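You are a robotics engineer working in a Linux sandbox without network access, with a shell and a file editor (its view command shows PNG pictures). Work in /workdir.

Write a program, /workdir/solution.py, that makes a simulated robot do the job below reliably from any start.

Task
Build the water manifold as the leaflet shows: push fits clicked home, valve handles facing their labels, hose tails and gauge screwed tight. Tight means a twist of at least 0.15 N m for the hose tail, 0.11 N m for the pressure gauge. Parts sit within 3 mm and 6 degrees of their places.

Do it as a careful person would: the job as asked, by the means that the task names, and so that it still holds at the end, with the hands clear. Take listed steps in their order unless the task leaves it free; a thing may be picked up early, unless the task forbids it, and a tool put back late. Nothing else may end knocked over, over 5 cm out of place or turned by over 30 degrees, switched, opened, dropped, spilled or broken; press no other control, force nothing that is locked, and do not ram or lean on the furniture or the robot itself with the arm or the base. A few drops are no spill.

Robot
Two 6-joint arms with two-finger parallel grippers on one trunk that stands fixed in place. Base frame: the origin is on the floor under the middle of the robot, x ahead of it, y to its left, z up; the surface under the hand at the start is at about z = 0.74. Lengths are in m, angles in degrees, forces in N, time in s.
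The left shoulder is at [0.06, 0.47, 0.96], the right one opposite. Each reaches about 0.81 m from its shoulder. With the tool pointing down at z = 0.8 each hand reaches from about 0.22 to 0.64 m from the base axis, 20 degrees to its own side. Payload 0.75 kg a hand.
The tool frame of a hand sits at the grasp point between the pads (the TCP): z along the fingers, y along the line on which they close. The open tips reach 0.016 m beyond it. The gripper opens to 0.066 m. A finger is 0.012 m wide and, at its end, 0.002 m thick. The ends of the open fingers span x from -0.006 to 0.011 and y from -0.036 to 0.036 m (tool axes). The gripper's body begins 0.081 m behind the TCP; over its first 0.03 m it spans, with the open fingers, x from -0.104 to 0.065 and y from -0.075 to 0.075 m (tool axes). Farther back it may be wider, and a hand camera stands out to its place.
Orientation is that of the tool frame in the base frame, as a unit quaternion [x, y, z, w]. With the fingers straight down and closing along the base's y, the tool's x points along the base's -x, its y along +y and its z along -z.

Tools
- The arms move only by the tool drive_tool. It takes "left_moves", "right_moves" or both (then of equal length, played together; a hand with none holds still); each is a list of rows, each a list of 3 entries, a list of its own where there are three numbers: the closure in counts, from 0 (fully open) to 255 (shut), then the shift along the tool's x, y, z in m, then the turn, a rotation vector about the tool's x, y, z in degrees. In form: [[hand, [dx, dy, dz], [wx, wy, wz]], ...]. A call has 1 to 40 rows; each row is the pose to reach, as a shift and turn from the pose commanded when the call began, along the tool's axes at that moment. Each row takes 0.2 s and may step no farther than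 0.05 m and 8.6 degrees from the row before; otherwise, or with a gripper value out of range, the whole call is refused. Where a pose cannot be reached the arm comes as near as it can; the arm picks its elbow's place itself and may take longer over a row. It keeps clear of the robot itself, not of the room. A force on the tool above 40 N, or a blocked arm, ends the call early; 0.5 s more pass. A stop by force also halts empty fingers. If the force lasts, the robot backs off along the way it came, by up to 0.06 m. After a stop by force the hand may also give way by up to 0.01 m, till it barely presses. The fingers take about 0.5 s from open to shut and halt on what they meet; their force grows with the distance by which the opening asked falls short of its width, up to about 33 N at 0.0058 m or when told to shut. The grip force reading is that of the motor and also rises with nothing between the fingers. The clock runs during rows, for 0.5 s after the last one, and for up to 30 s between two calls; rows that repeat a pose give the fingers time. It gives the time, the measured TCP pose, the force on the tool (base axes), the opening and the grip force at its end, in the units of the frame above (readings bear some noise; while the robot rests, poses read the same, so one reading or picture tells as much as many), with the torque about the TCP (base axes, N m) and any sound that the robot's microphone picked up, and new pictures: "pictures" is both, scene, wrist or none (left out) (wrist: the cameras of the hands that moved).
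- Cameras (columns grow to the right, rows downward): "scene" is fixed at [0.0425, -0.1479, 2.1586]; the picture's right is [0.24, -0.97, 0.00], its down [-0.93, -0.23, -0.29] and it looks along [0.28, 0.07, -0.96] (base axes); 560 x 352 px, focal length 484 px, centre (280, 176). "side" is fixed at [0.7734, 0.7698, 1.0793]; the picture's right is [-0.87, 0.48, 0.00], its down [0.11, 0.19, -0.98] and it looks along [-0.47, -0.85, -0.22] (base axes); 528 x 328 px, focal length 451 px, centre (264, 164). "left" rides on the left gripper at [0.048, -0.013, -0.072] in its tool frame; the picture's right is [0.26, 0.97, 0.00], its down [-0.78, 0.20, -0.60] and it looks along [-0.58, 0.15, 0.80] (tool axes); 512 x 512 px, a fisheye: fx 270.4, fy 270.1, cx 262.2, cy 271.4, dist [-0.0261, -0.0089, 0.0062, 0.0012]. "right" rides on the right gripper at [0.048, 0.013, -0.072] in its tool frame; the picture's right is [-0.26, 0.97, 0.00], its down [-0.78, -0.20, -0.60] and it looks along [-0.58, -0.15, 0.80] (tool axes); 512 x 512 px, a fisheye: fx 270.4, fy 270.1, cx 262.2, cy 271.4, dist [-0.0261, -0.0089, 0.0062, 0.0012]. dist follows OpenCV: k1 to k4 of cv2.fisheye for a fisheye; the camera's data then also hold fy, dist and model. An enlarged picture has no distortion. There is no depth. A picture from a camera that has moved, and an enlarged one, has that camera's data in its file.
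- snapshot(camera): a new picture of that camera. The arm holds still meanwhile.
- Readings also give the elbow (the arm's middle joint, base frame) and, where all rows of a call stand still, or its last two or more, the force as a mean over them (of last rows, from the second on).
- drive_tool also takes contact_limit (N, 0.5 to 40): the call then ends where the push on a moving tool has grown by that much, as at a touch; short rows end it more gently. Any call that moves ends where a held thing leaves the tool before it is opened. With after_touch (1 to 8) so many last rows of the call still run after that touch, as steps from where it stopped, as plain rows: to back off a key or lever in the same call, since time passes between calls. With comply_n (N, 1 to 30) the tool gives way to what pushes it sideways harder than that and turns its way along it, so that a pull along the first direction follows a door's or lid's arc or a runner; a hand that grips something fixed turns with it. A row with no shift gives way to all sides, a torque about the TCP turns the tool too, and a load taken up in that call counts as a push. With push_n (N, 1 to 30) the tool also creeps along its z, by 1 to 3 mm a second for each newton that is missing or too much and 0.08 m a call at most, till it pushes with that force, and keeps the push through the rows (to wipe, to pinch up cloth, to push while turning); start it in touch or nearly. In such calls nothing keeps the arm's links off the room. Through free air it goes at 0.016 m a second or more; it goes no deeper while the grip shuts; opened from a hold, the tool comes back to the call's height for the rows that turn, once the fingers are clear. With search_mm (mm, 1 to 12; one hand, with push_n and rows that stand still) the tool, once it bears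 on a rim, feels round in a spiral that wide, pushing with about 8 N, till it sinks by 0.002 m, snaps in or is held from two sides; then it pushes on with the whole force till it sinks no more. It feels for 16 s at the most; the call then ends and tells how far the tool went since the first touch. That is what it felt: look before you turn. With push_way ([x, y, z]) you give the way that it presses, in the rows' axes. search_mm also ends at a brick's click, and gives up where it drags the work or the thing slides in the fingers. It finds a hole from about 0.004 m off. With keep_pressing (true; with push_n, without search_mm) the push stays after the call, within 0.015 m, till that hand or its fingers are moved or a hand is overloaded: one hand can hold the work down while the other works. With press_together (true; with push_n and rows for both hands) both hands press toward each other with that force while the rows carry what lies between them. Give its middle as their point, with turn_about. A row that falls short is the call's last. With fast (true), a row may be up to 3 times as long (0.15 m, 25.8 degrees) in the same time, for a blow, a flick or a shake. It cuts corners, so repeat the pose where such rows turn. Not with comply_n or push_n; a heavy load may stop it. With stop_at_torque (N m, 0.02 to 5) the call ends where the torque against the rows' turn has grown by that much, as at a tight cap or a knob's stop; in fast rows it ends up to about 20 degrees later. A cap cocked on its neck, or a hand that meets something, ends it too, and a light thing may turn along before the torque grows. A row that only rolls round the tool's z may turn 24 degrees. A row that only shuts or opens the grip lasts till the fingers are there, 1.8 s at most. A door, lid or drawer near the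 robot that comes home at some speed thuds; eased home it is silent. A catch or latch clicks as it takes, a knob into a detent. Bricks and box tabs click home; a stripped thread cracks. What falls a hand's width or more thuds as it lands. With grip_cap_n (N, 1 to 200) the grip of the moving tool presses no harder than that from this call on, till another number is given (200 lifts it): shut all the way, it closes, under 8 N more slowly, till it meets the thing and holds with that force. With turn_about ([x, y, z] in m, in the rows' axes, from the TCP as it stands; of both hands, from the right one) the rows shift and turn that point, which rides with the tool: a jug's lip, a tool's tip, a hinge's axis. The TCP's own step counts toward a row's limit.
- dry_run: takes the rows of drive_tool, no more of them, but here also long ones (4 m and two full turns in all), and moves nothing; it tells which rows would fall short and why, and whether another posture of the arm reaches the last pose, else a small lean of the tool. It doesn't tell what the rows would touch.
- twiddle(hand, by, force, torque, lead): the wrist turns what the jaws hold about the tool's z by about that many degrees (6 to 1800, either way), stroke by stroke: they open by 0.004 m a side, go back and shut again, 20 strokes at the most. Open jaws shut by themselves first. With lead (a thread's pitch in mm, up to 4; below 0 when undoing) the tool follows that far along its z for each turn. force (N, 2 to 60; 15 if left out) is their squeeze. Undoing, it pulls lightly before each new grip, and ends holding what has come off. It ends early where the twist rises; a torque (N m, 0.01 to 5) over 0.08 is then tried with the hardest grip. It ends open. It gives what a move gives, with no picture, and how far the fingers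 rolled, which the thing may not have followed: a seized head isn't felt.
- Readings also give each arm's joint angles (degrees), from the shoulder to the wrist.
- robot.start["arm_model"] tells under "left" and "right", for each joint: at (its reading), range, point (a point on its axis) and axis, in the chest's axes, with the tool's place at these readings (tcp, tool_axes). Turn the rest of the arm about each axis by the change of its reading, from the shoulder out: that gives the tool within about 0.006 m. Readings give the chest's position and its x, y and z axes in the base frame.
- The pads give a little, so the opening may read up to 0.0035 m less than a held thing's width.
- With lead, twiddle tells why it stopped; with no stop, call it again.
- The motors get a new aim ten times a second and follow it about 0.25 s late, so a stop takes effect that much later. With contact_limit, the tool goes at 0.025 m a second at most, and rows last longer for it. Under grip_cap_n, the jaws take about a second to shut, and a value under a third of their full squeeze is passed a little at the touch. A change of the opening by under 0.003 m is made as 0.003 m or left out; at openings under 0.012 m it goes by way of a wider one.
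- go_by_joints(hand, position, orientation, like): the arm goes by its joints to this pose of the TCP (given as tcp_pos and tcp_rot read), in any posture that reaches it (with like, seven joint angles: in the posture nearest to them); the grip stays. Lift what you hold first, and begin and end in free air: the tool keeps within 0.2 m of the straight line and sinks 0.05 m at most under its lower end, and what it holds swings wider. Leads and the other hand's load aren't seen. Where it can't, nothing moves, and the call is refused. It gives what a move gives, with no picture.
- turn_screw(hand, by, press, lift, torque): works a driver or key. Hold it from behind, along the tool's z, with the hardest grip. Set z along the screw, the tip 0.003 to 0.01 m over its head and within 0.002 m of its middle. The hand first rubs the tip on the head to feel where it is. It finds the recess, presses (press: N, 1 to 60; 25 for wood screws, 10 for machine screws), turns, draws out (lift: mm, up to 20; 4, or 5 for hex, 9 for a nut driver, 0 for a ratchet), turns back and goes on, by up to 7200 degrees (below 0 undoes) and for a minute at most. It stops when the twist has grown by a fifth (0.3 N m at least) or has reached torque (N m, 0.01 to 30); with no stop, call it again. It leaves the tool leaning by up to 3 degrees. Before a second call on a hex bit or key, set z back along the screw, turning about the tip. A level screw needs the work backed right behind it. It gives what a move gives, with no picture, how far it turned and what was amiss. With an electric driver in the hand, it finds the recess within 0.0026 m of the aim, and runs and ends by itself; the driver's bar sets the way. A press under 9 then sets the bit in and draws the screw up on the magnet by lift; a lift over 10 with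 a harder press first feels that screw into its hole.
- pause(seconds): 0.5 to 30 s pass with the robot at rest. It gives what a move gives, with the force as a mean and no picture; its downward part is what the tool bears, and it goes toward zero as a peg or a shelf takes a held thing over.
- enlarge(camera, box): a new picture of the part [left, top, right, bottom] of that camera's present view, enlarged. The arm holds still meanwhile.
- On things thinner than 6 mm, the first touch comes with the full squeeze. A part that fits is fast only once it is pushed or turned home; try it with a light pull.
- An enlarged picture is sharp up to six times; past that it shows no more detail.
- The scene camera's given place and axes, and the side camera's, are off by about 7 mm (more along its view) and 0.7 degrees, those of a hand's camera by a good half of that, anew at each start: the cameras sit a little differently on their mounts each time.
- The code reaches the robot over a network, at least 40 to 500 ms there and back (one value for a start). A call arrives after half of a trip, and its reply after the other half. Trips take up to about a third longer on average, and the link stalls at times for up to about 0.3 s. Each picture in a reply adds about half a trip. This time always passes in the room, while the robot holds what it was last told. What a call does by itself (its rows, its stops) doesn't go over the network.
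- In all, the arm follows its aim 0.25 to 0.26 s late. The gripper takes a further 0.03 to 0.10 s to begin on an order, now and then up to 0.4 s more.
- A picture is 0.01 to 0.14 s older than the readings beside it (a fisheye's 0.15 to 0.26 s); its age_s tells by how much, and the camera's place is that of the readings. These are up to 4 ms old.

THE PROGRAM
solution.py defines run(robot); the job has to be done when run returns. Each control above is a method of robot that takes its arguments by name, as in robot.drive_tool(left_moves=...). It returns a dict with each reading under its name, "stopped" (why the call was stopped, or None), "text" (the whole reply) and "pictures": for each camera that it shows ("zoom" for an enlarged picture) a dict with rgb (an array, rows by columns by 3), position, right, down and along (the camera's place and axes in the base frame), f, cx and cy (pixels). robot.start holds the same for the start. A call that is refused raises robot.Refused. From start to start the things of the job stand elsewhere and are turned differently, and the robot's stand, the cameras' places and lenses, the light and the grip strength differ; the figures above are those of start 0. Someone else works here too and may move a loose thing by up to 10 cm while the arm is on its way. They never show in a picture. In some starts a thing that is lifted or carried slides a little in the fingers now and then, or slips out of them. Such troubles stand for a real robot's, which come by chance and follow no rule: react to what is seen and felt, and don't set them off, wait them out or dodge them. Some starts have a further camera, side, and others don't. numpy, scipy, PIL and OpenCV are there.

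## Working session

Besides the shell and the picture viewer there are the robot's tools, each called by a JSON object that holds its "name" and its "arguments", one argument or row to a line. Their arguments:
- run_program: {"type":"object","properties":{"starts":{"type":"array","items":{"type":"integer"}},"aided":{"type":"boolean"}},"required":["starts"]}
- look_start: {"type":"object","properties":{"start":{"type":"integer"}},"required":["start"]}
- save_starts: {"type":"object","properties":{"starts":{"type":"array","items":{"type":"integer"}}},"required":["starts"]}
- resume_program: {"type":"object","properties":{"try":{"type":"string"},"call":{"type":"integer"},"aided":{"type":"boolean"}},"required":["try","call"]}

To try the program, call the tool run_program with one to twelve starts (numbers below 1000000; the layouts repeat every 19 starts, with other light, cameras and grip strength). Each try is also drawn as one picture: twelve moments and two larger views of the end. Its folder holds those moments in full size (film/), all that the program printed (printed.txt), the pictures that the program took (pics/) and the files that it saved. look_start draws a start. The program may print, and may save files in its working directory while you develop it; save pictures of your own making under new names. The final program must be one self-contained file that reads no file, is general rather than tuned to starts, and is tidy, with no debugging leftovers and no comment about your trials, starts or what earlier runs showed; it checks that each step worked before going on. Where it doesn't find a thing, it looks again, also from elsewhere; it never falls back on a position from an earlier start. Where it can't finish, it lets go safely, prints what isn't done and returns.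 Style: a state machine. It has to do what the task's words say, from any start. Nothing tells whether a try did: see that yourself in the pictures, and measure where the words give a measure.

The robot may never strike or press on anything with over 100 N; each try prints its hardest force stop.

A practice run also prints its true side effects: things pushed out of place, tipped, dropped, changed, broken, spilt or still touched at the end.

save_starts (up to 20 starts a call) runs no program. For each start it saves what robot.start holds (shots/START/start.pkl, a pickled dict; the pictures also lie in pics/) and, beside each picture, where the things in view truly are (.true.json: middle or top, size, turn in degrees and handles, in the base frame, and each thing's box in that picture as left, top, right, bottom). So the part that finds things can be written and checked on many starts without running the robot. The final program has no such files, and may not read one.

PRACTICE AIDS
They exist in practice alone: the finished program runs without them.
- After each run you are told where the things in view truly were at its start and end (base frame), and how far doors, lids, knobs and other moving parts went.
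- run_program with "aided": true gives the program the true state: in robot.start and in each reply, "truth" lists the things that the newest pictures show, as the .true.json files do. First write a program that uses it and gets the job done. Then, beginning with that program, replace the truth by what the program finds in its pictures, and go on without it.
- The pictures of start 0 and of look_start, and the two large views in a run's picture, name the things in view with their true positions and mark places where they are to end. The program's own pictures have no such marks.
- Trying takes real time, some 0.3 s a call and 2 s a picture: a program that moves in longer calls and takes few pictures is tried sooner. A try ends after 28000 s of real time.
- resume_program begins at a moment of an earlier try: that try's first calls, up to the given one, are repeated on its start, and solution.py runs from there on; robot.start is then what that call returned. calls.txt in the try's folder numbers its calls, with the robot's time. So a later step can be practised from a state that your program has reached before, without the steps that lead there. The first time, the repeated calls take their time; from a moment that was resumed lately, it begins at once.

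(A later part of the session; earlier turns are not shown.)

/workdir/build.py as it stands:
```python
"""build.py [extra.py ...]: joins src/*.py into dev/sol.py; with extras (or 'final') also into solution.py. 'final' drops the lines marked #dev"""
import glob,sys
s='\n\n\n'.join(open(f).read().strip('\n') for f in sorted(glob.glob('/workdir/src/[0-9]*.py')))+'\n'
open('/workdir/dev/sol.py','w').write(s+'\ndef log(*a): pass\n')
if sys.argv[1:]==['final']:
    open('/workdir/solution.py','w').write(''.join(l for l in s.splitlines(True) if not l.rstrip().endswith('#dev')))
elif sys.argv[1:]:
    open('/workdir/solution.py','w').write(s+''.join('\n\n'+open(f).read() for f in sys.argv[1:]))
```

```bash
cd /workdir && cat src/20_fitting.py; sed -n '1,44p;112,132p;165,221p' src/30_models.py
```

```text
# ---------------------------------------------------------------- fitting shapes to pictures
def features(rgb):
    """Red and blue against green, and brightness: logarithms, so that light cancels in a contrast."""
    log = np.log(np.asarray(rgb, np.float32) + 12)
    r, g, b = log[..., 0], log[..., 1], log[..., 2]
    return np.stack([r - g, b - g, 0.1 * (r + g + b)], -1)


LOOKS = features([colour[:3] for colour in COLOURS.values()])


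def lookup(image, uv):
    flat = (uv.reshape(-1, 2) - 0.5).astype(np.float32)
    rows = np.resize(flat, (len(flat) // 1024 + 1, 1024, 2))
    values = cv2.remap(image, rows, None, cv2.INTER_LINEAR, borderMode=cv2.BORDER_REPLICATE)
    return values.reshape(rows.shape[0] * 1024, -1)[:len(flat)].reshape(uv.shape[:-1] + (-1,))


class View:
    """A picture with its camera's optics."""

    def __init__(self, picture):
        self.rgb = picture['rgb']
        self.size = np.array(self.rgb.shape[1::-1])
        self.f = picture['f']
        self.focal = np.array([self.f, picture.get('fy', self.f)])
        self.centre = np.array([picture['cx'], picture['cy']])
        self.fisheye = np.array(picture['dist']) if picture.get('model') == 'fisheye' else None
        u, _, v = np.linalg.svd(np.array([picture[k] for k in ('right', 'down', 'along')], float).T)
        self.stated = pose(u @ v, picture['position'])
        self.blurred = {}

    def bend(self, angle):
        k, a = self.fisheye, np.minimum(angle, 1.3) ** 2
        return 1 + a * (k[0] + a * (k[1] + a * (k[2] + a * k[3])))

    def project(self, points):
        if self.fisheye is None:
            return self.centre + self.focal * points[..., :2] / np.maximum(points[..., 2:], 1e-4)
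        r = np.maximum(np.hypot(points[..., :1], points[..., 1:2]), 1e-12)
        angle = np.arctan2(r, points[..., 2:])
        return self.centre + self.focal * points[..., :2] * (angle * self.bend(angle) / r)

    def rays(self, uv):
        xy = (uv - self.centre) / self.focal
        if self.fisheye is None:
            return unit(np.concatenate([xy, np.ones_like(xy[..., :1])], -1))
        angle = r = np.maximum(np.hypot(xy[..., :1], xy[..., 1:]), 1e-12)
        for _ in range(4):
            angle = r / self.bend(angle)
        return np.concatenate([xy / r * np.sin(angle), np.cos(angle)], -1)

    def smooth(self, sigma):
        """The colours and the features of the picture, blurred."""
        if sigma not in self.blurred:
            if sigma > 1.2:
                rgb, look = self.smooth(1.2)
                self.blurred[sigma] = rgb, cv2.GaussianBlur(look, (0, 0), sigma)
            else:
                rgb = cv2.GaussianBlur(self.rgb.astype(np.float32), (0, 0), sigma)
                self.blurred[sigma] = rgb, features(rgb)
        return self.blurred[sigma]

    def shows(self, uv, margin=4):
        u, v = uv[..., 0], uv[..., 1]
        ok = (u > margin) & (v > margin) & (u < self.size[0] - margin) & (v < self.size[1] - margin)
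        if self.fisheye is not None:
            ok &= np.hypot(u - self.centre[0], v - self.centre[1]) < 1.06 * self.f - margin
        return ok


class Edges:
    """The edges of a body that a view should show, with the contrast expected across each."""

    def __init__(self, view, solids, T, others, pitch=5.0, most=1000):
        eye = inv(T)[:3, 3]
        lines = [s.outline(eye, pitch * max(norm(s.centre - eye) - 0.4 * s.size, 0.08) / view.f)
                 for s in solids]
        points, tangent = (np.vstack(column) for column in zip(*lines))
        seen = apply(T, points)
        uv, far = view.project(seen), norm(seen, axis=1)
        bodies = [(solids, T)] + list(others)
        i = np.flatnonzero(view.shows(uv) & (seen[:, 2] > 0.01))
        i = i[np.linspace(0, len(i) - 1, min(len(i), 4 * most)).astype(int)]
        i = i[cast(bodies, seen[i] / far[i, None])[0] > far[i] - 0.6 * MM]
        i = i[np.linspace(0, len(i) - 1, min(len(i), 2 * most)).astype(int)]
        along = view.project(apply(T, points[i] + 1e-4 * tangent[i])) - uv[i]
        across = unit(along[:, ::-1] * [1, -1] + 1e-12)
        beside = cast(bodies, view.rays(np.vstack([uv[i] + 1.5 * across, uv[i] - 1.5 * across])))
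        (da, db), (ma, mb), (na, nb) = (np.split(column, 2) for column in beside)
        da, db = np.minimum(da, 9), np.minimum(db, 9)
        keep = (ma != mb) | (np.abs(da - db) > 0.004 + 0.02 * far[i]) | ((na * nb).sum(1) < 0.75)
        keep &= (ma != MAT['black']) | (mb != MAT['black'])
        keep &= np.abs(np.minimum(da, db) - far[i]) < 0.005 + 8 * far[i] / view.f
        keep &= norm(along, axis=1) > 0.25e-4 * view.f / far[i]
        if np.all(solids[0].mat == MAT['finger']):
            keep &= (points[i, 2] > -0.03) & (np.minimum(ma, mb) == MAT['unknown'])
            ma, mb = (np.where(m == MAT['unknown'], MAT['white'], m) for m in (ma, mb))
        else:
            keep &= (ma != MAT['finger']) & (mb != MAT['finger'])
        self.view, self.points, self.across = view, points[i][keep], across[keep]
        contrast = LOOKS[ma[keep]] - LOOKS[mb[keep]]
        self.strength = norm(contrast, axis=1)
        self.signed = (np.minimum(ma, mb)[keep] > 0) & (self.strength > 0.07)
        self.way = unit(contrast + 1e-9)

    def place(self, T):
        """The edges' pixels, and how these move with a small motion of the body."""
        steps = np.vstack([np.zeros(3), 1e-5 * np.eye(3)])
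        uv = self.view.project(apply(T, self.points[:, None] + steps))
        moves = np.swapaxes(uv[:, 1:] - uv[:, :1], 1, 2) / 1e-5
        return uv[:, 0], np.concatenate([moves, np.cross(self.points[:, None], moves)], 2)

    def match(self, contrast):
        """How well measured contrasts (edges by trials by features) suit the expected ones, 0 to 1."""
        size = np.sqrt(np.einsum('ijk,ijk->ij', contrast, contrast)) + 1e-6
        part = (contrast @ self.way[:, :, None].astype(np.float32))[..., 0]
        signed = np.maximum(part, 0) * (0.3 + 0.7 * (part / size) ** 2)
        scale = np.clip(0.35 * self.strength, 0.04, 0.3)[:, None].astype(np.float32)
        return np.where(self.signed[:, None], signed / (signed + scale), 0.6 * size / (size + 0.1))

    def candidates(self, T, reach):
        """Up to three edges of the picture across each model edge: offsets in pixels and their worth."""
        uv = self.view.project(apply(T, self.points))
        s = np.arange(-reach - 2, reach + 2.01, 0.5)
        line = uv[:, None] + s[:, None] * self.across[:, None]
        aside = self.across[:, None, ::-1] * [1.3, -1.3]
        colours, looks = (sum(lookup(image, line + k * aside) for k in (-1, 0, 1)) / 3
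                          for image in self.view.smooth(0.8))
        worth = self.match(looks[:, 6:] - looks[:, :-6])[:, 1:-1]
        slope = norm(colours[:, 2:] - colours[:, :-2], axis=2)[:, 2:-2]
        before, here, after = slope[:, :-2], slope[:, 1:-1], slope[:, 2:]
        worth = worth * ((here >= before) & (here > after)) * here / (here + 1.5)
        offset = s[4:-4] + 0.25 * (after - before) / np.maximum(2 * here - before - after, 1e-6)
        best = np.argsort(-worth, axis=1)[:, :3]
        return uv, np.take_along_axis(offset, best, 1), np.take_along_axis(worth, best, 1)


class Fit:
    """A body's pose in the camera's frame, its covariance, and the share of its edges that were found."""

    def __init__(self, T, cov, share, count):
        self.T, self.cov, self.share, self.count = T, cov, share, count


def search(views, solids, T, cov, others=(), rounds=6, trials=300):
    """Coarse alignment: draws poses from the prior and narrows in on those that suit the pictures."""
    random = np.random.default_rng(1)
    sets = [e for e in (Edges(v, solids, T, others, 8, 130) for v in views) if len(e.points) > 4]
    if not sets:
        return T
    placed = [e.place(T) for e in sets]
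    prior = np.linalg.inv(cov)
    mean, wide = np.zeros(6), cov
    for k in range(rounds):
        d = mean + random.standard_normal((trials * (3 if k == 0 else 1), 6)) @ np.linalg.cholesky(wide).T
        d[0] = mean
        score, total = 0, 0
        for e, (uv, J) in zip(sets, placed):
            blur = np.sqrt(((J @ wide) * J).sum() / len(J) / 2)
            sigma = min((1.2, 2.0, 3.0, 4.5), key=lambda s: abs(s - 0.3 * blur))
            look, across = e.view.smooth(sigma)[1], (1.4 * sigma * e.across[:, None]).astype(np.float32)
            at = (uv[:, None] + (J @ d.T).transpose(0, 2, 1)).astype(np.float32)
            contrast = lookup(look, at + across) - lookup(look, at - across)
            score = score + (e.match(contrast) * e.view.shows(at)).sum(0)
            total += len(uv)
        score = score / total - 0.002 * ((d @ prior) * d).sum(1)
        elite = d[np.argsort(-score)[:trials // 15]]
        mean = elite[:6].mean(0)
        wide = 0.7 * np.cov(elite.T) + 0.15 * wide
    return T @ twist(elite[0])


def refine(views, solids, T, cov, others=(), start=None, reaches=(7, 3), pitch=5.0):
    """Fine alignment on the pictures' edges, with the prior (T, cov)."""
    prior, now = np.linalg.inv(cov), T if start is None else start
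    info, found, count = prior, 0, 0
    for reach in reaches:
        sets = [e for e in (Edges(v, solids, now, others, pitch) for v in views) if len(e.points) > 4]
        if not sets:
            break
        seen = [e.candidates(now, reach) for e in sets]
        for sigma in np.geomspace(0.6 * reach, max(0.7, 0.15 * reach), 5):
            info, pull, found, count = prior.copy(), -prior @ untwist(inv(T) @ now), 0, 0
            for e, (origin, offset, worth) in zip(sets, seen):
                uv, J = e.place(now)
                miss = offset - ((uv - origin) * e.across).sum(1)[:, None]
                weight = worth * np.exp(-0.25 * (miss / sigma) ** 2)
                i = np.arange(len(uv)), weight.argmax(1)
                miss, weight, J = miss[i], weight[i], np.einsum('ni,nik->nk', e.across, J)
                info += J.T @ (J * weight[:, None]) * 0.3
                pull += J.T @ (weight * miss) * 0.3
                votes = np.where(e.signed, 1, 0.4)
                found += np.minimum(weight / np.where(e.signed, 0.3, 0.15), 1) @ votes
                count += votes.sum()
            now = now @ twist(np.linalg.solve(info, pull))
    return Fit(now, np.linalg.inv(info), found / max(count, 1), count)


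def align(views, solids, T, cov, others=()):
    return refine(views, solids, T, cov, others, search(views, solids, T, cov, others))


# ------------------------------------------------------------------- the board and the parts
TABLE_EDGE, BOARD_TOP, STRIP_TOP, PLATE_TOP, PIPE_AXIS, SOCKET_TOP = -225, 12, 24, 26, 47.5, 80     # mm
SOCKET_X, SOCKET_Y = 12, (127.5, 42.5, -42.5, -127.5)
STRIPS = ((15, 250, 95, ((-70, 13.5), (0, 13.5), (70, 13.5))),      # x, y, half length, holes
          (15, -250, 95, ((-70, 8.5), (0, 8.5), (70, 8.5))),
          (-15, -320, 65, ((-40, 13.5), (40, 7))))
PIPE_FRAME = shift(SOCKET_X * MM, 0, PIPE_AXIS * MM) @ rx(-90)


def sleeve(z0, z1, r, material, frame, edge=0):
    corners = ((z0, 0), (z0, r - edge), (z0 + edge, r), (z1 - edge, r), (z1, r - edge), (z1, 0))
    return Revolved([c + (material,) for c in dict.fromkeys(corners)], frame)


def socket_solid(y):
    profile = [(-24, 16.65, 'pvc'), (-1.2, 16.65, 'pvc'), (0, 15.5, 'pvc'), (0, 13.8, 'pvc'), (-1.1, 12.7, 'pvc'),
               (-18, 12.7, 'bore'), (-18, 0, 'bore')]
    return Revolved(profile, shift(SOCKET_X * MM, y * MM, SOCKET_TOP * MM))


def board_solids():
    solids = [cuboid((-55, 55), (-190, 190), (BOARD_TOP, PLATE_TOP), 'wood'),
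              cuboid((-185, 145), (-400, 400), (0, BOARD_TOP), 'board'),
              Revolved([(-167.5, 15.2, 'pvc'), (166, 15.2, 'pvc')], PIPE_FRAME),
              sleeve(166, 186, 18.6, 'blue', PIPE_FRAME, 1.5), sleeve(-185.5, -167.5, 18.6, 'pvc', PIPE_FRAME, 1.5),
              sleeve(78, 92, 16.4, 'steel', PIPE_FRAME), sleeve(-92, -78, 16.4, 'steel', PIPE_FRAME)]
    for y, label in zip(SOCKET_Y, ('red', 'blue', 'yellow', 'white')):
        solids += [cuboid((-48, -28), (y - 35, y + 35), (PLATE_TOP, PLATE_TOP + 0.2), label),
                   sleeve(y - 28.2, y + 28.2, 16.7, 'pvc', PIPE_FRAME), socket_solid(y)]
    for x, y, half, holes in STRIPS:
        solids.append(cuboid((x - half, x + half), (y - 20, y + 20), (BOARD_TOP, STRIP_TOP), 'wood'))
        solids += [Revolved([(STRIP_TOP + 0.05, r, 'hole'), (STRIP_TOP + 0.05, 0, 'hole')],
                            shift((x + along) * MM, y * MM)) for along, r in holes]
    return solids


BOARD = board_solids()
TABLE = [cuboid((TABLE_EDGE, 580), (-620, 615), (-30, 0), 'table')]
CLEATS = [((x * x0, x * x1), (y * y0, y * y1), (0, 22)) for x in (-1, 1) for y in (-1, 1)
          for x0, x1, y0, y1 in ((55, 66, 160, 201), (25, 55, 190, 201))]
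TRIM = [cuboid(*cleat, 'cleat') for cleat in CLEATS]
TRIM += [cuboid((-20, 44), (y - 7, y + 7), (PLATE_TOP, PLATE_TOP + 1), 'white') for y in (-85, 85)]
LEAFLET = (0, 2), (-212, 212), (0, 302)     # about the middle of its foot, before it leans back
LEAFLET_LEAN = 30
        if k not in self.templates:
            far, step = 1.0, self.size / 13
            u, v = np.mgrid[-13:14, -13:14].reshape(2, -1) * step
            way = DIRECTIONS[k]
            eye = shift(*self.middle) @ rz(heading(way)) @ ry(180 + deg(np.arccos(way[2]))) @ shift(z=-far)
            rays = unit(np.c_[u, v, 0 * u + far])
            depth, mat, _ = cast([(self.solids, inv(eye))], rays)
            i = np.flatnonzero(mat)
            telling = np.isin(mat[i], [MAT[m] for m in ('red', 'blue', 'yellow')]) & (self.family != 'adaptor')
            self.templates[k] = apply(eye, rays[i] * depth[i, None]), mat[i], (1 + telling) * (step / MM) ** 2
        return self.templates[k]


def riser_kind(colour, n):
    profile = [(15, 0, 'bore'), (15, 10.1, 'bore'), (0, 10.1, 'bore'), (0, 11.45, 'pvc'), (0.9, 12.35, 'pvc'),
               (n - 33.2, 12.35, 'pvc'), (n - 20.9, 12.35, colour), (n - 0.9, 12.35, 'pvc'), (n, 11.45, 'pvc'),
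               (n, 10.1, 'pvc'), (n - 15, 10.1, 'bore'), (n - 15, 0, 'bore')]
    stations = [(z, 12.5, abs(z - 0.5 * n - 8) / 60) for z in np.arange(n - 11, 10, -11)]
    return Kind(colour + ' riser', 'riser', [Revolved(profile)], [(0, n, 12.5)], stations, [(90, 0)], 18)


GAUGE = Kind('pressure gauge', 'gauge', [Revolved(
    [(0, 0, 'brass'), (0, 5, 'brass'), (1, 6, 'brass'), (9.6, 6, 'brass'), (9.6, 8.7, 'brass'), (16, 8.7, 'brass'),
     (16, 19.5, 'black'), (17.5, 21, 'black'), (34.5, 21, 'black'), (36.3, 19.2, 'black'), (36.3, 0, 'white')])],
    [(0, 9.6, 6), (9.6, 16, 9.5), (16, 36.3, 21)], [(27, 21, 0)], [(90, 0), (47, 0)], 8)
KINDS = RISERS + [ADAPTOR] + VALVES + [WASHER, TAIL, GAUGE]


# ---------------------------------------------------------------------------------- the hand
WIDEST = 0.066
FINGER = ((15, (-1.1, 9), 0, 1), (-35, (-18.6, 19), 4.7, 18.2),      # z, x range, inner face, thickness
          (-50, (-24, 29), 6.1, 24), (-81, (-24, 29), 6.1, 24))


def finger_solids(opening, sections=FINGER, grow=1.0):
    y = opening / MM / 2
    return [Convex([(x + np.sign(x - 4) * grow, side * (y + face), z + grow) for z, xs, inner, thick in sections
                    for x in xs for face in (inner - grow, inner + thick + grow)], 'finger') for side in (-1, 1)]


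def hand_spheres():
    """Groups of spheres (x, y, z, r, jaw) that cover the hand; those with a jaw ride with that finger."""
    def row(a, b, n):
        return list(np.linspace(a, b, n))
    groups = []
    for s in (-1, 1):
        groups.append([p for x0, x1 in ((-5, -5), (2.5, 3), (10, 11)) for p in
                       row((x0, s, 15, 1, s), (x1, 5 * s, -4, 4.5, s), 5)])
        groups.append([p for x0, x1 in ((-6, -16), (3, 2), (11, 21)) for p in
                       row((x0, 7.5 * s, -11, 7, s), (x1, 17 * s, -45, 13, s), 4)]
                      + [(x, 18 * s, -66, 16, s) for x in (-11, 13)])
        groups.append([(x, s * y, -94, 21, 0) for x in (-15, 12) for y in (12, 37, 62)])
    groups.append([(54, y, -76, 15, 0) for y in (-13, 13)] + [(36, 0, -84, 14, 0)])
    groups.append([(x, y, z, 21, 0) for x, z in ((-100, -111), (-75, -122)) for y in (-11, 11)]
                  + [(-45, 0, -128, 22, 0)])
    groups.append([(-5, 0, -122, 32, 0), (0, 0, -160, 46, 0), (0, 0, -200, 46, 0)])
    return [np.array(group, float) * [MM, MM, MM, MM, 1] for group in groups]


def finger_faces():
    """Groups of points on the inner faces of the fingers, which come nearest to what they grip."""
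    (z0, xs0, inner0, _), (z1, xs1, inner1, _) = FINGER[:2]
    rows = np.linspace((z0, inner0, *xs0), (z1, inner1, *xs1), 12)
    return [np.array([(x * MM, s * inner * MM, z * MM, 0, s) for z, inner, *xs in rows for x in np.linspace(*xs, 4)])
            for s in (-1, 1)]


HAND, FACES = hand_spheres(), finger_faces()


def tidy(kind, T):
    """The same pose, with a round part turned about its axis so that its y is level."""
    if not kind.is_round:
        return T
    tilt = angle_between(T[:3, 2], [0, 0, 1])
    return shift(*T[:3, 3]) @ rz(heading(T[:3, 2])) @ ry(tilt) @ rz(-heading(T[:3, 2]) * (tilt < 20))
```

```bash
cd /workdir && python build.py final && grep -nE "\blog\(|#dev|tell\(|note_fit|state\(arm|traceback|show\(" solution.py; python -m pyflakes solution.py 2>&1 | head; awk 'length>125' solution.py | wc -l; wc -l solution.py; OMP_NUM_THREADS=1 python -c "import solution" && cp solution.py final_v1.py
```

```text
276:    log = np.log(np.asarray(rgb, np.float32) + 12)
1468:        cost = 0.5 * np.einsum('...k,...k', d, d) + np.float32(np.log(widths.prod()) + rarity * seldom)
python3.13: No module named pyflakes
2
2492 solution.py
```

{"name": "run_program", "arguments": {
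  "starts": [5019,5020,5023,5025,5027,5030,5032,5029,5017,5028,5024,5033]
}}

```text
start 5019: the program ran to its end; ended at 1672 s after 1074 calls; force stops 0; side effects: none; picture: runs/034_start5019/film.png
truly, at the start (base frame, m): strainer washer middle [0.423, -0.005, 0.761], turned 86.0 degrees; strainer washer middle [0.38, -0.211, 0.761], turned 147.0 degrees; strainer washer middle [0.381, -0.265, 0.761], turned 145.0 degrees; short riser pipe middle [0.552, 0.406, 0.765], turned -85.0 degrees; red valve middle [0.346, 0.393, 0.768], turned 85.0 degrees; hose tail middle [0.327, 0.295, 0.759], turned -101.0 degrees; medium riser pipe middle [0.504, 0.414, 0.788], turned 40.0 degrees; blue valve middle [0.391, 0.503, 0.768], turned -25.0 degrees; hose tail middle [0.323, -0.048, 0.762], turned 167.0 degrees; long riser pipe middle [0.529, 0.484, 0.764], turned -26.0 degrees; yellow valve middle [0.425, 0.4, 0.771], turned -107.0 degrees; hose tail middle [0.351, 0.057, 0.767], turned -133.0 degrees; gauge adaptor middle [0.37, -0.147, 0.769], turned 22.0 degrees; pressure gauge middle [0.524, -0.264, 0.77], turned -89.0 degrees; manifold work board middle [0.495, 0.11, 0.752], turned -90.0 degrees; manifold pipe middle [0.515, 0.11, 0.786], turned -90.0 degrees
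truly, at the end (base frame, m): strainer washer middle [0.525, 0.238, 0.901], turned 88.0 degrees; strainer washer middle [0.527, 0.068, 0.936], turned 75.0 degrees; short riser pipe middle [0.526, 0.238, 0.829], turned -173.0 degrees; red valve middle [0.518, 0.238, 0.87], turned -92.0 degrees; hose tail middle [0.526, 0.153, 0.934], turned -173.0 degrees; medium riser pipe middle [0.526, 0.153, 0.838], turned 125.0 degrees; blue valve middle [0.518, 0.153, 0.887], turned -91.0 degrees; hose tail middle [0.526, 0.238, 0.917], turned 105.0 degrees; long riser pipe middle [0.526, 0.068, 0.847], turned 175.0 degrees; yellow valve middle [0.518, 0.068, 0.905], turned -90.0 degrees; hose tail middle [0.526, 0.068, 0.952], turned -179.0 degrees; gauge adaptor middle [0.526, -0.017, 0.824], turned 165.0 degrees; pressure gauge middle [0.525, -0.016, 0.857], turned 146.0 degrees
hose tail on the yellow valve: tight, with a twist of about 0.22 N m
hose tail on the blue valve: tight, with a twist of about 0.22 N m
hose tail on the red valve: tight, with a twist of about 0.17 N m
pressure gauge: tight, with a twist of about 0.21 N m
The manifold is built.

start 5020: the program ran to its end; ended at 1913 s after 1129 calls; force stops 0; side effects: none; picture: runs/034_start5020/film.png
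truly, at the start (base frame, m): strainer washer middle [0.466, -0.378, 0.761], turned -83.0 degrees; strainer washer middle [0.613, -0.156, 0.761], turned -31.0 degrees; strainer washer middle [0.541, -0.212, 0.762], turned 64.0 degrees; short riser pipe middle [0.512, 0.458, 0.753], turned -64.0 degrees; red valve middle [0.677, 0.3, 0.763], turned -1.0 degrees; hose tail middle [0.427, 0.117, 0.767], turned 20.0 degrees; medium riser pipe middle [0.346, 0.209, 0.765], turned 163.0 degrees; blue valve middle [0.633, 0.436, 0.756], turned 89.0 degrees; hose tail middle [0.374, -0.064, 0.767], turned -120.0 degrees; long riser pipe middle [0.402, 0.275, 0.764], turned -59.0 degrees; yellow valve middle [0.629, 0.136, 0.768], turned 82.0 degrees; hose tail middle [0.378, -0.318, 0.767], turned -5.0 degrees; gauge adaptor middle [0.413, -0.19, 0.769], turned 165.0 degrees; pressure gauge middle [0.543, -0.366, 0.772], turned -180.0 degrees; manifold pipe middle [0.515, 0.01, 0.786], turned -90.0 degrees; manifold work board middle [0.495, 0.01, 0.752], turned -90.0 degrees
truly, at the end (base frame, m): strainer washer middle [0.527, 0.138, 0.901], turned -160.0 degrees; strainer washer middle [0.527, 0.053, 0.918], turned -68.0 degrees; strainer washer middle [0.526, -0.033, 0.936], turned -14.0 degrees; short riser pipe middle [0.527, 0.138, 0.829], turned 8.0 degrees; red valve middle [0.518, 0.138, 0.871], turned -91.0 degrees; hose tail middle [0.526, 0.053, 0.934], turned -151.0 degrees; medium riser pipe middle [0.527, 0.053, 0.838], turned -176.0 degrees; blue valve middle [0.518, 0.053, 0.887], turned -92.0 degrees; hose tail middle [0.526, -0.033, 0.953], turned 44.0 degrees; long riser pipe middle [0.526, -0.032, 0.847], turned -171.0 degrees; yellow valve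 middle [0.518, -0.033, 0.906], turned -89.0 degrees; hose tail middle [0.527, 0.138, 0.917], turned 103.0 degrees; gauge adaptor middle [0.526, -0.117, 0.824], turned -135.0 degrees; pressure gauge middle [0.526, -0.116, 0.857], turned -119.0 degrees
hose tail on the yellow valve: tight, with a twist of about 0.17 N m
hose tail on the blue valve: tight, with a twist of about 0.21 N m
hose tail on the red valve: tight, with a twist of about 0.17 N m
pressure gauge: tight, with a twist of about 0.26 N m
The manifold is built.

start 5023: the program ran to its end; ended at 1723 s after 1069 calls; force stops 0; side effects: none; picture: runs/034_start5023/film.png
truly, at the start (base frame, m): strainer washer middle [0.423, -0.201, 0.761], turned -90.0 degrees; strainer washer middle [0.376, -0.296, 0.761], turned 140.0 degrees; strainer washer middle [0.417, -0.153, 0.761], turned -134.0 degrees; short riser pipe middle [0.582, 0.309, 0.765], turned 81.0 degrees; red valve middle [0.523, 0.422, 0.761], turned 92.0 degrees; hose tail middle [0.326, -0.171, 0.762], turned -171.0 degrees; medium riser pipe middle [0.504, 0.307, 0.765], turned -108.0 degrees; blue valve middle [0.644, 0.208, 0.768], turned -82.0 degrees; hose tail middle [0.371, 0.242, 0.767], turned 26.0 degrees; long riser pipe middle [0.378, 0.379, 0.765], turned -130.0 degrees; yellow valve middle [0.645, 0.128, 0.768], turned -8.0 degrees; hose tail middle [0.351, -0.115, 0.767], turned -11.0 degrees; gauge adaptor middle [0.474, -0.364, 0.769], turned -51.0 degrees; pressure gauge middle [0.651, -0.308, 0.77], turned 33.0 degrees; manifold pipe middle [0.515, 0.01, 0.786], turned -90.0 degrees; manifold work board middle [0.495, 0.01, 0.752], turned -90.0 degrees
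truly, at the end (base frame, m): strainer washer middle [0.528, 0.052, 0.918], turned -174.0 degrees; strainer washer middle [0.527, -0.034, 0.936], turned 54.0 degrees; strainer washer middle [0.527, 0.137, 0.901], turned -135.0 degrees; short riser pipe middle [0.527, 0.137, 0.829], turned -165.0 degrees; red valve middle [0.519, 0.137, 0.87], turned -91.0 degrees; hose tail middle [0.527, 0.137, 0.917], turned 128.0 degrees; medium riser pipe middle [0.527, 0.052, 0.838], turned -174.0 degrees; blue valve middle [0.519, 0.052, 0.887], turned -91.0 degrees; hose tail middle [0.527, 0.052, 0.934], turned 133.0 degrees; long riser pipe middle [0.527, -0.033, 0.847], turned -152.0 degrees; yellow valve middle [0.519, -0.033, 0.905], turned -90.0 degrees; hose tail middle [0.527, -0.033, 0.952], turned 105.0 degrees; gauge adaptor middle [0.527, -0.118, 0.824], turned -148.0 degrees; pressure gauge middle [0.527, -0.118, 0.856], turned -10.0 degrees
hose tail on the yellow valve: tight, with a twist of about 0.20 N m
hose tail on the blue valve: tight, with a twist of about 0.20 N m
hose tail on the red valve: tight, with a twist of about 0.17 N m
pressure gauge: tight, with a twist of about 0.26 N m
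The manifold is built.

start 5025: the program ran to its end; ended at 1957 s after 1093 calls; force stops 0; side effects: none; picture: runs/034_start5025/film.png
truly, at the start (base frame, m): strainer washer middle [0.317, -0.213, 0.761], turned 164.0 degrees; strainer washer middle [0.285, -0.122, 0.761], turned 131.0 degrees; strainer washer middle [0.338, -0.258, 0.761], turned -104.0 degrees; short riser pipe middle [0.606, 0.141, 0.764], turned 34.0 degrees; red valve middle [0.457, 0.401, 0.768], turned -149.0 degrees; hose tail middle [0.611, 0.263, 0.761], turned 5.0 degrees; medium riser pipe middle [0.638, 0.533, 0.753], turned -119.0 degrees; blue valve middle [0.308, 0.229, 0.768], turned 3.0 degrees; hose tail middle [0.352, -0.127, 0.767], turned -100.0 degrees; long riser pipe middle [0.35, 0.313, 0.765], turned 158.0 degrees; yellow valve middle [0.311, 0.157, 0.768], turned 108.0 degrees; hose tail middle [0.314, -0.025, 0.767], turned 2.0 degrees; gauge adaptor middle [0.374, -0.368, 0.757], turned -90.0 degrees; pressure gauge middle [0.471, -0.416, 0.758], turned -146.0 degrees; manifold pipe middle [0.465, 0.06, 0.786], turned -90.0 degrees; manifold work board middle [0.445, 0.06, 0.752], turned -90.0 degrees
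truly, at the end (base frame, m): strainer washer middle [0.478, 0.102, 0.918], turned 83.0 degrees; strainer washer middle [0.478, 0.187, 0.901], turned 125.0 degrees; strainer washer middle [0.477, 0.017, 0.936], turned -149.0 degrees; short riser pipe middle [0.478, 0.187, 0.829], turned 40.0 degrees; red valve middle [0.469, 0.187, 0.87], turned -91.0 degrees; hose tail middle [0.478, 0.187, 0.917], turned 129.0 degrees; medium riser pipe middle [0.478, 0.102, 0.838], turned -111.0 degrees; blue valve middle [0.469, 0.102, 0.887], turned -90.0 degrees; hose tail middle [0.477, 0.102, 0.934], turned 64.0 degrees; long riser pipe middle [0.477, 0.017, 0.847], turned -151.0 degrees; yellow valve middle [0.469, 0.017, 0.905], turned -90.0 degrees; hose tail middle [0.477, 0.018, 0.952], turned 147.0 degrees; gauge adaptor middle [0.477, -0.068, 0.824], turned -85.0 degrees; pressure gauge middle [0.476, -0.067, 0.857], turned 168.0 degrees
hose tail on the yellow valve: tight, with a twist of about 0.20 N m
hose tail on the blue valve: tight, with a twist of about 0.18 N m
hose tail on the red valve: tight, with a twist of about 0.18 N m
pressure gauge: tight, with a twist of about 0.26 N m
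The manifold is built.

start 5027: the program ran to its end; ended at 1760 s after 1028 calls; force stops 0; side effects: none; picture: runs/034_start5027/film.png
truly, at the start (base frame, m): strainer washer middle [0.352, -0.374, 0.761], turned -90.0 degrees; strainer washer middle [0.394, -0.332, 0.762], turned -1.0 degrees; strainer washer middle [0.298, -0.179, 0.761], turned -21.0 degrees; short riser pipe middle [0.34, 0.444, 0.753], turned -97.0 degrees; red valve middle [0.589, 0.27, 0.768], turned 115.0 degrees; hose tail middle [0.377, 0.267, 0.767], turned 33.0 degrees; medium riser pipe middle [0.439, 0.349, 0.764], turned 178.0 degrees; blue valve middle [0.562, 0.133, 0.77], turned -113.0 degrees; hose tail middle [0.342, 0.023, 0.767], turned 62.0 degrees; long riser pipe middle [0.363, 0.106, 0.765], turned 175.0 degrees; yellow valve middle [0.569, 0.022, 0.768], turned 178.0 degrees; hose tail middle [0.257, -0.126, 0.755], turned -155.0 degrees; gauge adaptor middle [0.561, -0.209, 0.769], turned -112.0 degrees; pressure gauge middle [0.443, -0.418, 0.77], turned 15.0 degrees; manifold pipe middle [0.465, -0.04, 0.786], turned -90.0 degrees; manifold work board middle [0.445, -0.04, 0.752], turned -90.0 degrees
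truly, at the end (base frame, m): strainer washer middle [0.478, -0.082, 0.936], turned 140.0 degrees; strainer washer middle [0.478, 0.002, 0.918], turned 105.0 degrees; strainer washer middle [0.477, 0.087, 0.901], turned -23.0 degrees; short riser pipe middle [0.477, 0.087, 0.829], turned 85.0 degrees; red valve middle [0.469, 0.087, 0.87], turned -90.0 degrees; hose tail middle [0.477, 0.003, 0.934], turned 143.0 degrees; medium riser pipe middle [0.477, 0.002, 0.838], turned -165.0 degrees; blue valve middle [0.469, 0.003, 0.887], turned -91.0 degrees; hose tail middle [0.477, -0.083, 0.952], turned 119.0 degrees; long riser pipe middle [0.477, -0.083, 0.847], turned -163.0 degrees; yellow valve middle [0.469, -0.083, 0.905], turned -90.0 degrees; hose tail middle [0.477, 0.087, 0.917], turned -173.0 degrees; gauge adaptor middle [0.477, -0.168, 0.824], turned -116.0 degrees; pressure gauge middle [0.476, -0.168, 0.857], turned -147.0 degrees
hose tail on the yellow valve: tight, with a twist of about 0.22 N m
hose tail on the blue valve: tight, with a twist of about 0.17 N m
hose tail on the red valve: tight, with a twist of about 0.18 N m
pressure gauge: tight, with a twist of about 0.28 N m
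The manifold is built.

start 5030: the program ran to its end; ended at 1979 s after 1366 calls; force stops 0; side effects: none; picture: runs/034_start5030/film.png
truly, at the start (base frame, m): strainer washer middle [0.413, -0.17, 0.761], turned -146.0 degrees; strainer washer middle [0.349, -0.124, 0.761], turned -4.0 degrees; strainer washer middle [0.334, -0.188, 0.761], turned 63.0 degrees; short riser pipe middle [0.621, 0.21, 0.764], turned -41.0 degrees; red valve middle [0.605, 0.334, 0.768], turned 106.0 degrees; hose tail middle [0.661, 0.089, 0.761], turned 38.0 degrees; medium riser pipe middle [0.436, 0.177, 0.765], turned 12.0 degrees; blue valve middle [0.344, 0.324, 0.768], turned -54.0 degrees; hose tail middle [0.326, 0.255, 0.759], turned 171.0 degrees; long riser pipe middle [0.44, 0.402, 0.764], turned 32.0 degrees; yellow valve middle [0.517, 0.362, 0.768], turned 95.0 degrees; hose tail middle [0.388, -0.272, 0.767], turned -84.0 degrees; gauge adaptor middle [0.398, -0.445, 0.757], turned 44.0 degrees; pressure gauge middle [0.522, -0.385, 0.77], turned -76.0 degrees; manifold pipe middle [0.515, 0.01, 0.786], turned -90.0 degrees; manifold work board middle [0.495, 0.01, 0.752], turned -90.0 degrees
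truly, at the end (base frame, m): strainer washer middle [0.526, 0.052, 0.918], turned -73.0 degrees; strainer washer middle [0.527, 0.138, 0.901], turned -6.0 degrees; strainer washer middle [0.526, -0.034, 0.936], turned 107.0 degrees; short riser pipe middle [0.526, 0.137, 0.829], turned 168.0 degrees; red valve middle [0.518, 0.137, 0.87], turned -90.0 degrees; hose tail middle [0.526, -0.033, 0.952], turned 141.0 degrees; medium riser pipe middle [0.526, 0.052, 0.838], turned 127.0 degrees; blue valve middle [0.518, 0.052, 0.887], turned -90.0 degrees; hose tail middle [0.526, 0.053, 0.934], turned 126.0 degrees; long riser pipe middle [0.526, -0.033, 0.847], turned -176.0 degrees; yellow valve middle [0.518, -0.033, 0.906], turned -90.0 degrees; hose tail middle [0.526, 0.137, 0.917], turned 75.0 degrees; gauge adaptor middle [0.526, -0.118, 0.824], turned -56.0 degrees; pressure gauge middle [0.525, -0.117, 0.857], turned 173.0 degrees
red riser: it does not snap in with this end
blue valve: the left arm was stopped in row 5 (left hand): the held thing left the tool; the commanded pose is now the measured one
hose tail on the yellow valve: tight, with a twist of about 0.16 N m
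hose tail on the blue valve: tight, with a twist of about 0.17 N m
hose tail on the red valve: tight, with a twist of about 0.18 N m
pressure gauge: tight, with a twist of about 0.25 N m
The manifold is built.

start 5032: the program ran to its end; ended at 1677 s after 1057 calls; force stops 0; side effects: none; picture: runs/034_start5032/film.png
truly, at the start (base frame, m): strainer washer middle [0.348, -0.167, 0.761], turned -145.0 degrees; strainer washer middle [0.327, -0.069, 0.761], turned 35.0 degrees; strainer washer middle [0.571, -0.115, 0.761], turned 51.0 degrees; short riser pipe middle [0.371, 0.289, 0.764], turned 1.0 degrees; red valve middle [0.623, 0.34, 0.764], turned -52.0 degrees; hose tail middle [0.36, 0.533, 0.755], turned -42.0 degrees; medium riser pipe middle [0.466, 0.349, 0.765], turned -81.0 degrees; blue valve middle [0.58, 0.232, 0.768], turned 76.0 degrees; hose tail middle [0.276, -0.009, 0.762], turned -165.0 degrees; long riser pipe middle [0.323, 0.302, 0.765], turned -46.0 degrees; yellow valve middle [0.604, 0.143, 0.767], turned -19.0 degrees; hose tail middle [0.327, 0.052, 0.767], turned -88.0 degrees; gauge adaptor middle [0.35, -0.335, 0.769], turned -56.0 degrees; pressure gauge middle [0.475, -0.229, 0.771], turned 43.0 degrees; manifold pipe middle [0.465, 0.06, 0.786], turned -90.0 degrees; manifold work board middle [0.445, 0.06, 0.752], turned -90.0 degrees
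truly, at the end (base frame, m): strainer washer middle [0.477, 0.019, 0.936], turned -111.0 degrees; strainer washer middle [0.477, 0.187, 0.901], turned 35.0 degrees; strainer washer middle [0.476, 0.102, 0.918], turned 1.0 degrees; short riser pipe middle [0.477, 0.188, 0.829], turned 81.0 degrees; red valve middle [0.469, 0.188, 0.87], turned -91.0 degrees; hose tail middle [0.477, 0.103, 0.934], turned 43.0 degrees; medium riser pipe middle [0.477, 0.103, 0.838], turned 139.0 degrees; blue valve middle [0.469, 0.103, 0.887], turned -91.0 degrees; hose tail middle [0.477, 0.188, 0.917], turned 141.0 degrees; long riser pipe middle [0.477, 0.018, 0.847], turned 128.0 degrees; yellow valve middle [0.469, 0.018, 0.905], turned -89.0 degrees; hose tail middle [0.477, 0.018, 0.952], turned 116.0 degrees; gauge adaptor middle [0.477, -0.067, 0.824], turned 133.0 degrees; pressure gauge middle [0.476, -0.067, 0.856], turned 6.0 degrees
hose tail on the yellow valve: tight, with a twist of about 0.18 N m
hose tail on the blue valve: tight, with a twist of about 0.23 N m
hose tail on the red valve: tight, with a twist of about 0.23 N m
pressure gauge: tight, with a twist of about 0.27 N m
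The manifold is built.

start 5029: the program ran to its end; ended at 1856 s after 1063 calls; force stops 0; side effects: none; picture: runs/034_start5029/film.png
truly, at the start (base frame, m): strainer washer middle [0.411, -0.163, 0.761], turned -179.0 degrees; strainer washer middle [0.398, -0.351, 0.761], turned 53.0 degrees; strainer washer middle [0.669, -0.156, 0.751], turned -106.0 degrees; short riser pipe middle [0.342, -0.017, 0.764], turned -107.0 degrees; red valve middle [0.588, 0.405, 0.768], turned 151.0 degrees; hose tail middle [0.699, 0.186, 0.755], turned -101.0 degrees; medium riser pipe middle [0.347, 0.086, 0.764], turned -84.0 degrees; blue valve middle [0.483, 0.402, 0.768], turned 156.0 degrees; hose tail middle [0.368, 0.122, 0.767], turned -105.0 degrees; long riser pipe middle [0.398, 0.218, 0.765], turned 18.0 degrees; yellow valve middle [0.427, 0.29, 0.772], turned 116.0 degrees; hose tail middle [0.596, -0.196, 0.767], turned -143.0 degrees; gauge adaptor middle [0.337, -0.141, 0.768], turned 9.0 degrees; pressure gauge middle [0.505, -0.386, 0.77], turned -42.0 degrees; manifold pipe middle [0.515, 0.01, 0.786], turned -90.0 degrees; manifold work board middle [0.495, 0.01, 0.752], turned -90.0 degrees
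truly, at the end (base frame, m): strainer washer middle [0.526, 0.138, 0.901], turned -144.0 degrees; strainer washer middle [0.525, 0.053, 0.918], turned -54.0 degrees; strainer washer middle [0.525, -0.032, 0.936], turned -145.0 degrees; short riser pipe middle [0.526, 0.138, 0.829], turned -170.0 degrees; red valve middle [0.518, 0.138, 0.87], turned -91.0 degrees; hose tail middle [0.526, 0.138, 0.917], turned -6.0 degrees; medium riser pipe middle [0.526, 0.053, 0.838], turned -165.0 degrees; blue valve middle [0.518, 0.053, 0.888], turned -90.0 degrees; hose tail middle [0.526, 0.054, 0.934], turned 100.0 degrees; long riser pipe middle [0.526, -0.032, 0.847], turned -133.0 degrees; yellow valve middle [0.518, -0.032, 0.905], turned -90.0 degrees; hose tail middle [0.526, -0.032, 0.952], turned 79.0 degrees; gauge adaptor middle [0.526, -0.117, 0.824], turned 112.0 degrees; pressure gauge middle [0.525, -0.117, 0.857], turned -99.0 degrees
strainer washer on the red valve: the strainer washer is not seen in the hand
hose tail on the yellow valve: tight, with a twist of about 0.16 N m
hose tail on the blue valve: tight, with a twist of about 0.22 N m
hose tail on the red valve: tight, with a twist of about 0.19 N m
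pressure gauge: tight, with a twist of about 0.21 N m
The manifold is built.

start 5017: the program ran to its end; ended at 2690 s after 1460 calls; force stops 0; side effects: none; picture: runs/034_start5017/film.png
truly, at the start (base frame, m): strainer washer middle [0.433, -0.122, 0.761], turned 92.0 degrees; strainer washer middle [0.389, -0.156, 0.761], turned -169.0 degrees; strainer washer middle [0.467, -0.354, 0.761], turned -105.0 degrees; short riser pipe middle [0.649, 0.407, 0.764], turned 91.0 degrees; red valve middle [0.566, 0.437, 0.756], turned 80.0 degrees; hose tail middle [0.324, 0.192, 0.759], turned 127.0 degrees; medium riser pipe middle [0.616, 0.349, 0.765], turned 92.0 degrees; blue valve middle [0.654, 0.216, 0.768], turned 66.0 degrees; hose tail middle [0.621, 0.103, 0.767], turned -86.0 degrees; long riser pipe middle [0.387, 0.163, 0.765], turned -128.0 degrees; yellow valve middle [0.415, 0.366, 0.768], turned -126.0 degrees; hose tail middle [0.364, -0.012, 0.767], turned -10.0 degrees; gauge adaptor middle [0.631, -0.204, 0.769], turned -153.0 degrees; pressure gauge middle [0.554, -0.365, 0.77], turned -170.0 degrees; manifold pipe middle [0.515, 0.01, 0.786], turned -90.0 degrees; manifold work board middle [0.495, 0.01, 0.752], turned -90.0 degrees
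truly, at the end (base frame, m): strainer washer middle [0.528, 0.138, 0.901], turned 112.0 degrees; strainer washer middle [0.527, 0.053, 0.918], turned -173.0 degrees; strainer washer middle [0.527, -0.031, 0.936], turned -107.0 degrees; short riser pipe middle [0.527, 0.138, 0.829], turned -165.0 degrees; red valve middle [0.518, 0.138, 0.87], turned -90.0 degrees; hose tail middle [0.527, 0.053, 0.934], turned 105.0 degrees; medium riser pipe middle [0.527, 0.053, 0.838], turned -145.0 degrees; blue valve middle [0.518, 0.053, 0.887], turned -91.0 degrees; hose tail middle [0.527, 0.138, 0.917], turned 85.0 degrees; long riser pipe middle [0.527, -0.032, 0.847], turned 143.0 degrees; yellow valve middle [0.518, -0.032, 0.905], turned -88.0 degrees; hose tail middle [0.527, -0.032, 0.952], turned 92.0 degrees; gauge adaptor middle [0.526, -0.116, 0.824], turned 138.0 degrees; pressure gauge middle [0.525, -0.116, 0.857], turned 52.0 degrees
strainer washer on the yellow valve: the fingers did not close on the strainer washer
hose tail on the yellow valve: tight, with a twist of about 0.18 N m
hose tail on the blue valve: tight, with a twist of about 0.19 N m
hose tail on the red valve: tight, with a twist of about 0.20 N m
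pressure gauge: tight, with a twist of about 0.24 N m
The manifold is built.

start 5028: the program ran to its end; ended at 2054 s after 1206 calls; force stops 0; side effects: none; picture: runs/034_start5028/film.png
truly, at the start (base frame, m): strainer washer middle [0.347, -0.22, 0.761], turned -10.0 degrees; strainer washer middle [0.363, -0.41, 0.761], turned 9.0 degrees; strainer washer middle [0.363, -0.164, 0.761], turned -48.0 degrees; short riser pipe middle [0.39, 0.099, 0.765], turned -123.0 degrees; red valve middle [0.612, 0.247, 0.768], turned 49.0 degrees; hose tail middle [0.329, 0.22, 0.761], turned 140.0 degrees; medium riser pipe middle [0.384, 0.276, 0.765], turned 46.0 degrees; blue valve middle [0.634, 0.037, 0.768], turned -160.0 degrees; hose tail middle [0.307, -0.103, 0.755], turned -153.0 degrees; long riser pipe middle [0.575, 0.369, 0.753], turned -121.0 degrees; yellow valve middle [0.314, 0.101, 0.761], turned -176.0 degrees; hose tail middle [0.345, -0.269, 0.767], turned 151.0 degrees; gauge adaptor middle [0.644, -0.305, 0.769], turned -93.0 degrees; pressure gauge middle [0.649, -0.352, 0.77], turned 94.0 degrees; manifold pipe middle [0.515, -0.09, 0.786], turned -90.0 degrees; manifold work board middle [0.495, -0.09, 0.752], turned -90.0 degrees
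truly, at the end (base frame, m): strainer washer middle [0.526, -0.048, 0.918], turned 62.0 degrees; strainer washer middle [0.527, -0.133, 0.936], turned -75.0 degrees; strainer washer middle [0.526, 0.039, 0.901], turned -57.0 degrees; short riser pipe middle [0.527, 0.038, 0.829], turned 169.0 degrees; red valve middle [0.518, 0.038, 0.871], turned -90.0 degrees; hose tail middle [0.526, 0.039, 0.917], turned 145.0 degrees; medium riser pipe middle [0.527, -0.047, 0.838], turned 152.0 degrees; blue valve middle [0.518, -0.047, 0.888], turned -89.0 degrees; hose tail middle [0.527, -0.048, 0.934], turned 160.0 degrees; long riser pipe middle [0.527, -0.132, 0.847], turned -108.0 degrees; yellow valve middle [0.518, -0.132, 0.906], turned -89.0 degrees; hose tail middle [0.526, -0.133, 0.952], turned 130.0 degrees; gauge adaptor middle [0.527, -0.217, 0.824], turned 170.0 degrees; pressure gauge middle [0.526, -0.217, 0.856], turned 58.0 degrees
yellow valve: the right arm was stopped in row 5 (right hand): the held thing left the tool; the commanded pose is now the measured one
hose tail on the yellow valve: tight, with a twist of about 0.16 N m
hose tail on the blue valve: tight, with a twist of about 0.23 N m
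hose tail on the red valve: tight, with a twist of about 0.18 N m
pressure gauge: tight, with a twist of about 0.28 N m
The manifold is built.

start 5024: the program ran to its end; ended at 1856 s after 1172 calls; force stops 0; side effects: none; picture: runs/034_start5024/film.png
truly, at the start (base frame, m): strainer washer middle [0.572, -0.154, 0.761], turned -112.0 degrees; strainer washer middle [0.29, -0.2, 0.761], turned 153.0 degrees; strainer washer middle [0.271, -0.12, 0.75], turned -146.0 degrees; short riser pipe middle [0.605, 0.258, 0.764], turned -33.0 degrees; red valve middle [0.329, 0.19, 0.768], turned 10.0 degrees; hose tail middle [0.288, 0.06, 0.767], turned -101.0 degrees; medium riser pipe middle [0.577, 0.092, 0.765], turned -47.0 degrees; blue valve middle [0.318, 0.319, 0.768], turned -22.0 degrees; hose tail middle [0.29, -0.038, 0.767], turned 169.0 degrees; long riser pipe middle [0.632, 0.175, 0.76], turned -149.0 degrees; yellow valve middle [0.473, 0.422, 0.761], turned 102.0 degrees; hose tail middle [0.358, -0.288, 0.767], turned 44.0 degrees; gauge adaptor middle [0.358, -0.193, 0.769], turned 105.0 degrees; pressure gauge middle [0.573, -0.305, 0.77], turned 108.0 degrees; manifold pipe middle [0.465, 0.01, 0.786], turned -90.0 degrees; manifold work board middle [0.445, 0.01, 0.752], turned -90.0 degrees
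truly, at the end (base frame, m): strainer washer middle [0.477, 0.138, 0.901], turned -134.0 degrees; strainer washer middle [0.477, 0.053, 0.918], turned 20.0 degrees; strainer washer middle [0.477, -0.032, 0.936], turned 32.0 degrees; short riser pipe middle [0.477, 0.138, 0.829], turned 89.0 degrees; red valve middle [0.469, 0.138, 0.87], turned -92.0 degrees; hose tail middle [0.477, 0.053, 0.934], turned 164.0 degrees; medium riser pipe middle [0.477, 0.053, 0.838], turned -148.0 degrees; blue valve middle [0.469, 0.053, 0.887], turned -90.0 degrees; hose tail middle [0.477, -0.032, 0.952], turned 63.0 degrees; long riser pipe middle [0.477, -0.032, 0.847], turned -47.0 degrees; yellow valve middle [0.469, -0.032, 0.905], turned -90.0 degrees; hose tail middle [0.477, 0.138, 0.917], turned 38.0 degrees; gauge adaptor middle [0.477, -0.117, 0.824], turned -159.0 degrees; pressure gauge middle [0.476, -0.116, 0.857], turned 85.0 degrees
hose tail on the yellow valve: tight, with a twist of about 0.16 N m
hose tail on the blue valve: tight, with a twist of about 0.22 N m
hose tail on the red valve: tight, with a twist of about 0.24 N m
pressure gauge: tight, with a twist of about 0.29 N m
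The manifold is built.

start 5033: the program ran to its end; ended at 1731 s after 1070 calls; force stops 0; side effects: none; picture: runs/034_start5033/film.png
truly, at the start (base frame, m): strainer washer middle [0.393, -0.289, 0.761], turned 130.0 degrees; strainer washer middle [0.502, -0.21, 0.762], turned -55.0 degrees; strainer washer middle [0.415, -0.355, 0.761], turned -171.0 degrees; short riser pipe middle [0.419, 0.016, 0.765], turned -86.0 degrees; red valve middle [0.346, 0.286, 0.768], turned -81.0 degrees; hose tail middle [0.305, -0.189, 0.755], turned -163.0 degrees; medium riser pipe middle [0.65, 0.217, 0.765], turned -13.0 degrees; blue valve middle [0.379, 0.139, 0.768], turned 61.0 degrees; hose tail middle [0.411, -0.119, 0.767], turned 33.0 degrees; long riser pipe middle [0.646, 0.161, 0.764], turned 82.0 degrees; yellow valve middle [0.319, 0.211, 0.761], turned -180.0 degrees; hose tail middle [0.375, -0.055, 0.767], turned 12.0 degrees; gauge adaptor middle [0.642, -0.223, 0.769], turned 172.0 degrees; pressure gauge middle [0.523, -0.366, 0.77], turned 169.0 degrees; manifold pipe middle [0.515, 0.01, 0.786], turned -90.0 degrees; manifold work board middle [0.495, 0.01, 0.752], turned -90.0 degrees
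truly, at the end (base frame, m): strainer washer middle [0.526, 0.138, 0.901], turned 92.0 degrees; strainer washer middle [0.526, -0.033, 0.936], turned -111.0 degrees; strainer washer middle [0.526, 0.053, 0.918], turned 149.0 degrees; short riser pipe middle [0.527, 0.137, 0.829], turned -125.0 degrees; red valve middle [0.518, 0.137, 0.87], turned -90.0 degrees; hose tail middle [0.527, 0.138, 0.917], turned -127.0 degrees; medium riser pipe middle [0.527, 0.052, 0.838], turned -157.0 degrees; blue valve middle [0.518, 0.052, 0.887], turned -91.0 degrees; hose tail middle [0.526, -0.032, 0.952], turned 130.0 degrees; long riser pipe middle [0.526, -0.033, 0.847], turned 165.0 degrees; yellow valve middle [0.518, -0.032, 0.906], turned -91.0 degrees; hose tail middle [0.527, 0.052, 0.934], turned 169.0 degrees; gauge adaptor middle [0.526, -0.117, 0.824], turned 123.0 degrees; pressure gauge middle [0.526, -0.117, 0.857], turned 9.0 degrees
hose tail on the yellow valve: tight, with a twist of about 0.19 N m
hose tail on the blue valve: tight, with a twist of about 0.21 N m
hose tail on the red valve: tight, with a twist of about 0.22 N m
pressure gauge: tight, with a twist of about 0.24 N m
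The manifold is built.
```

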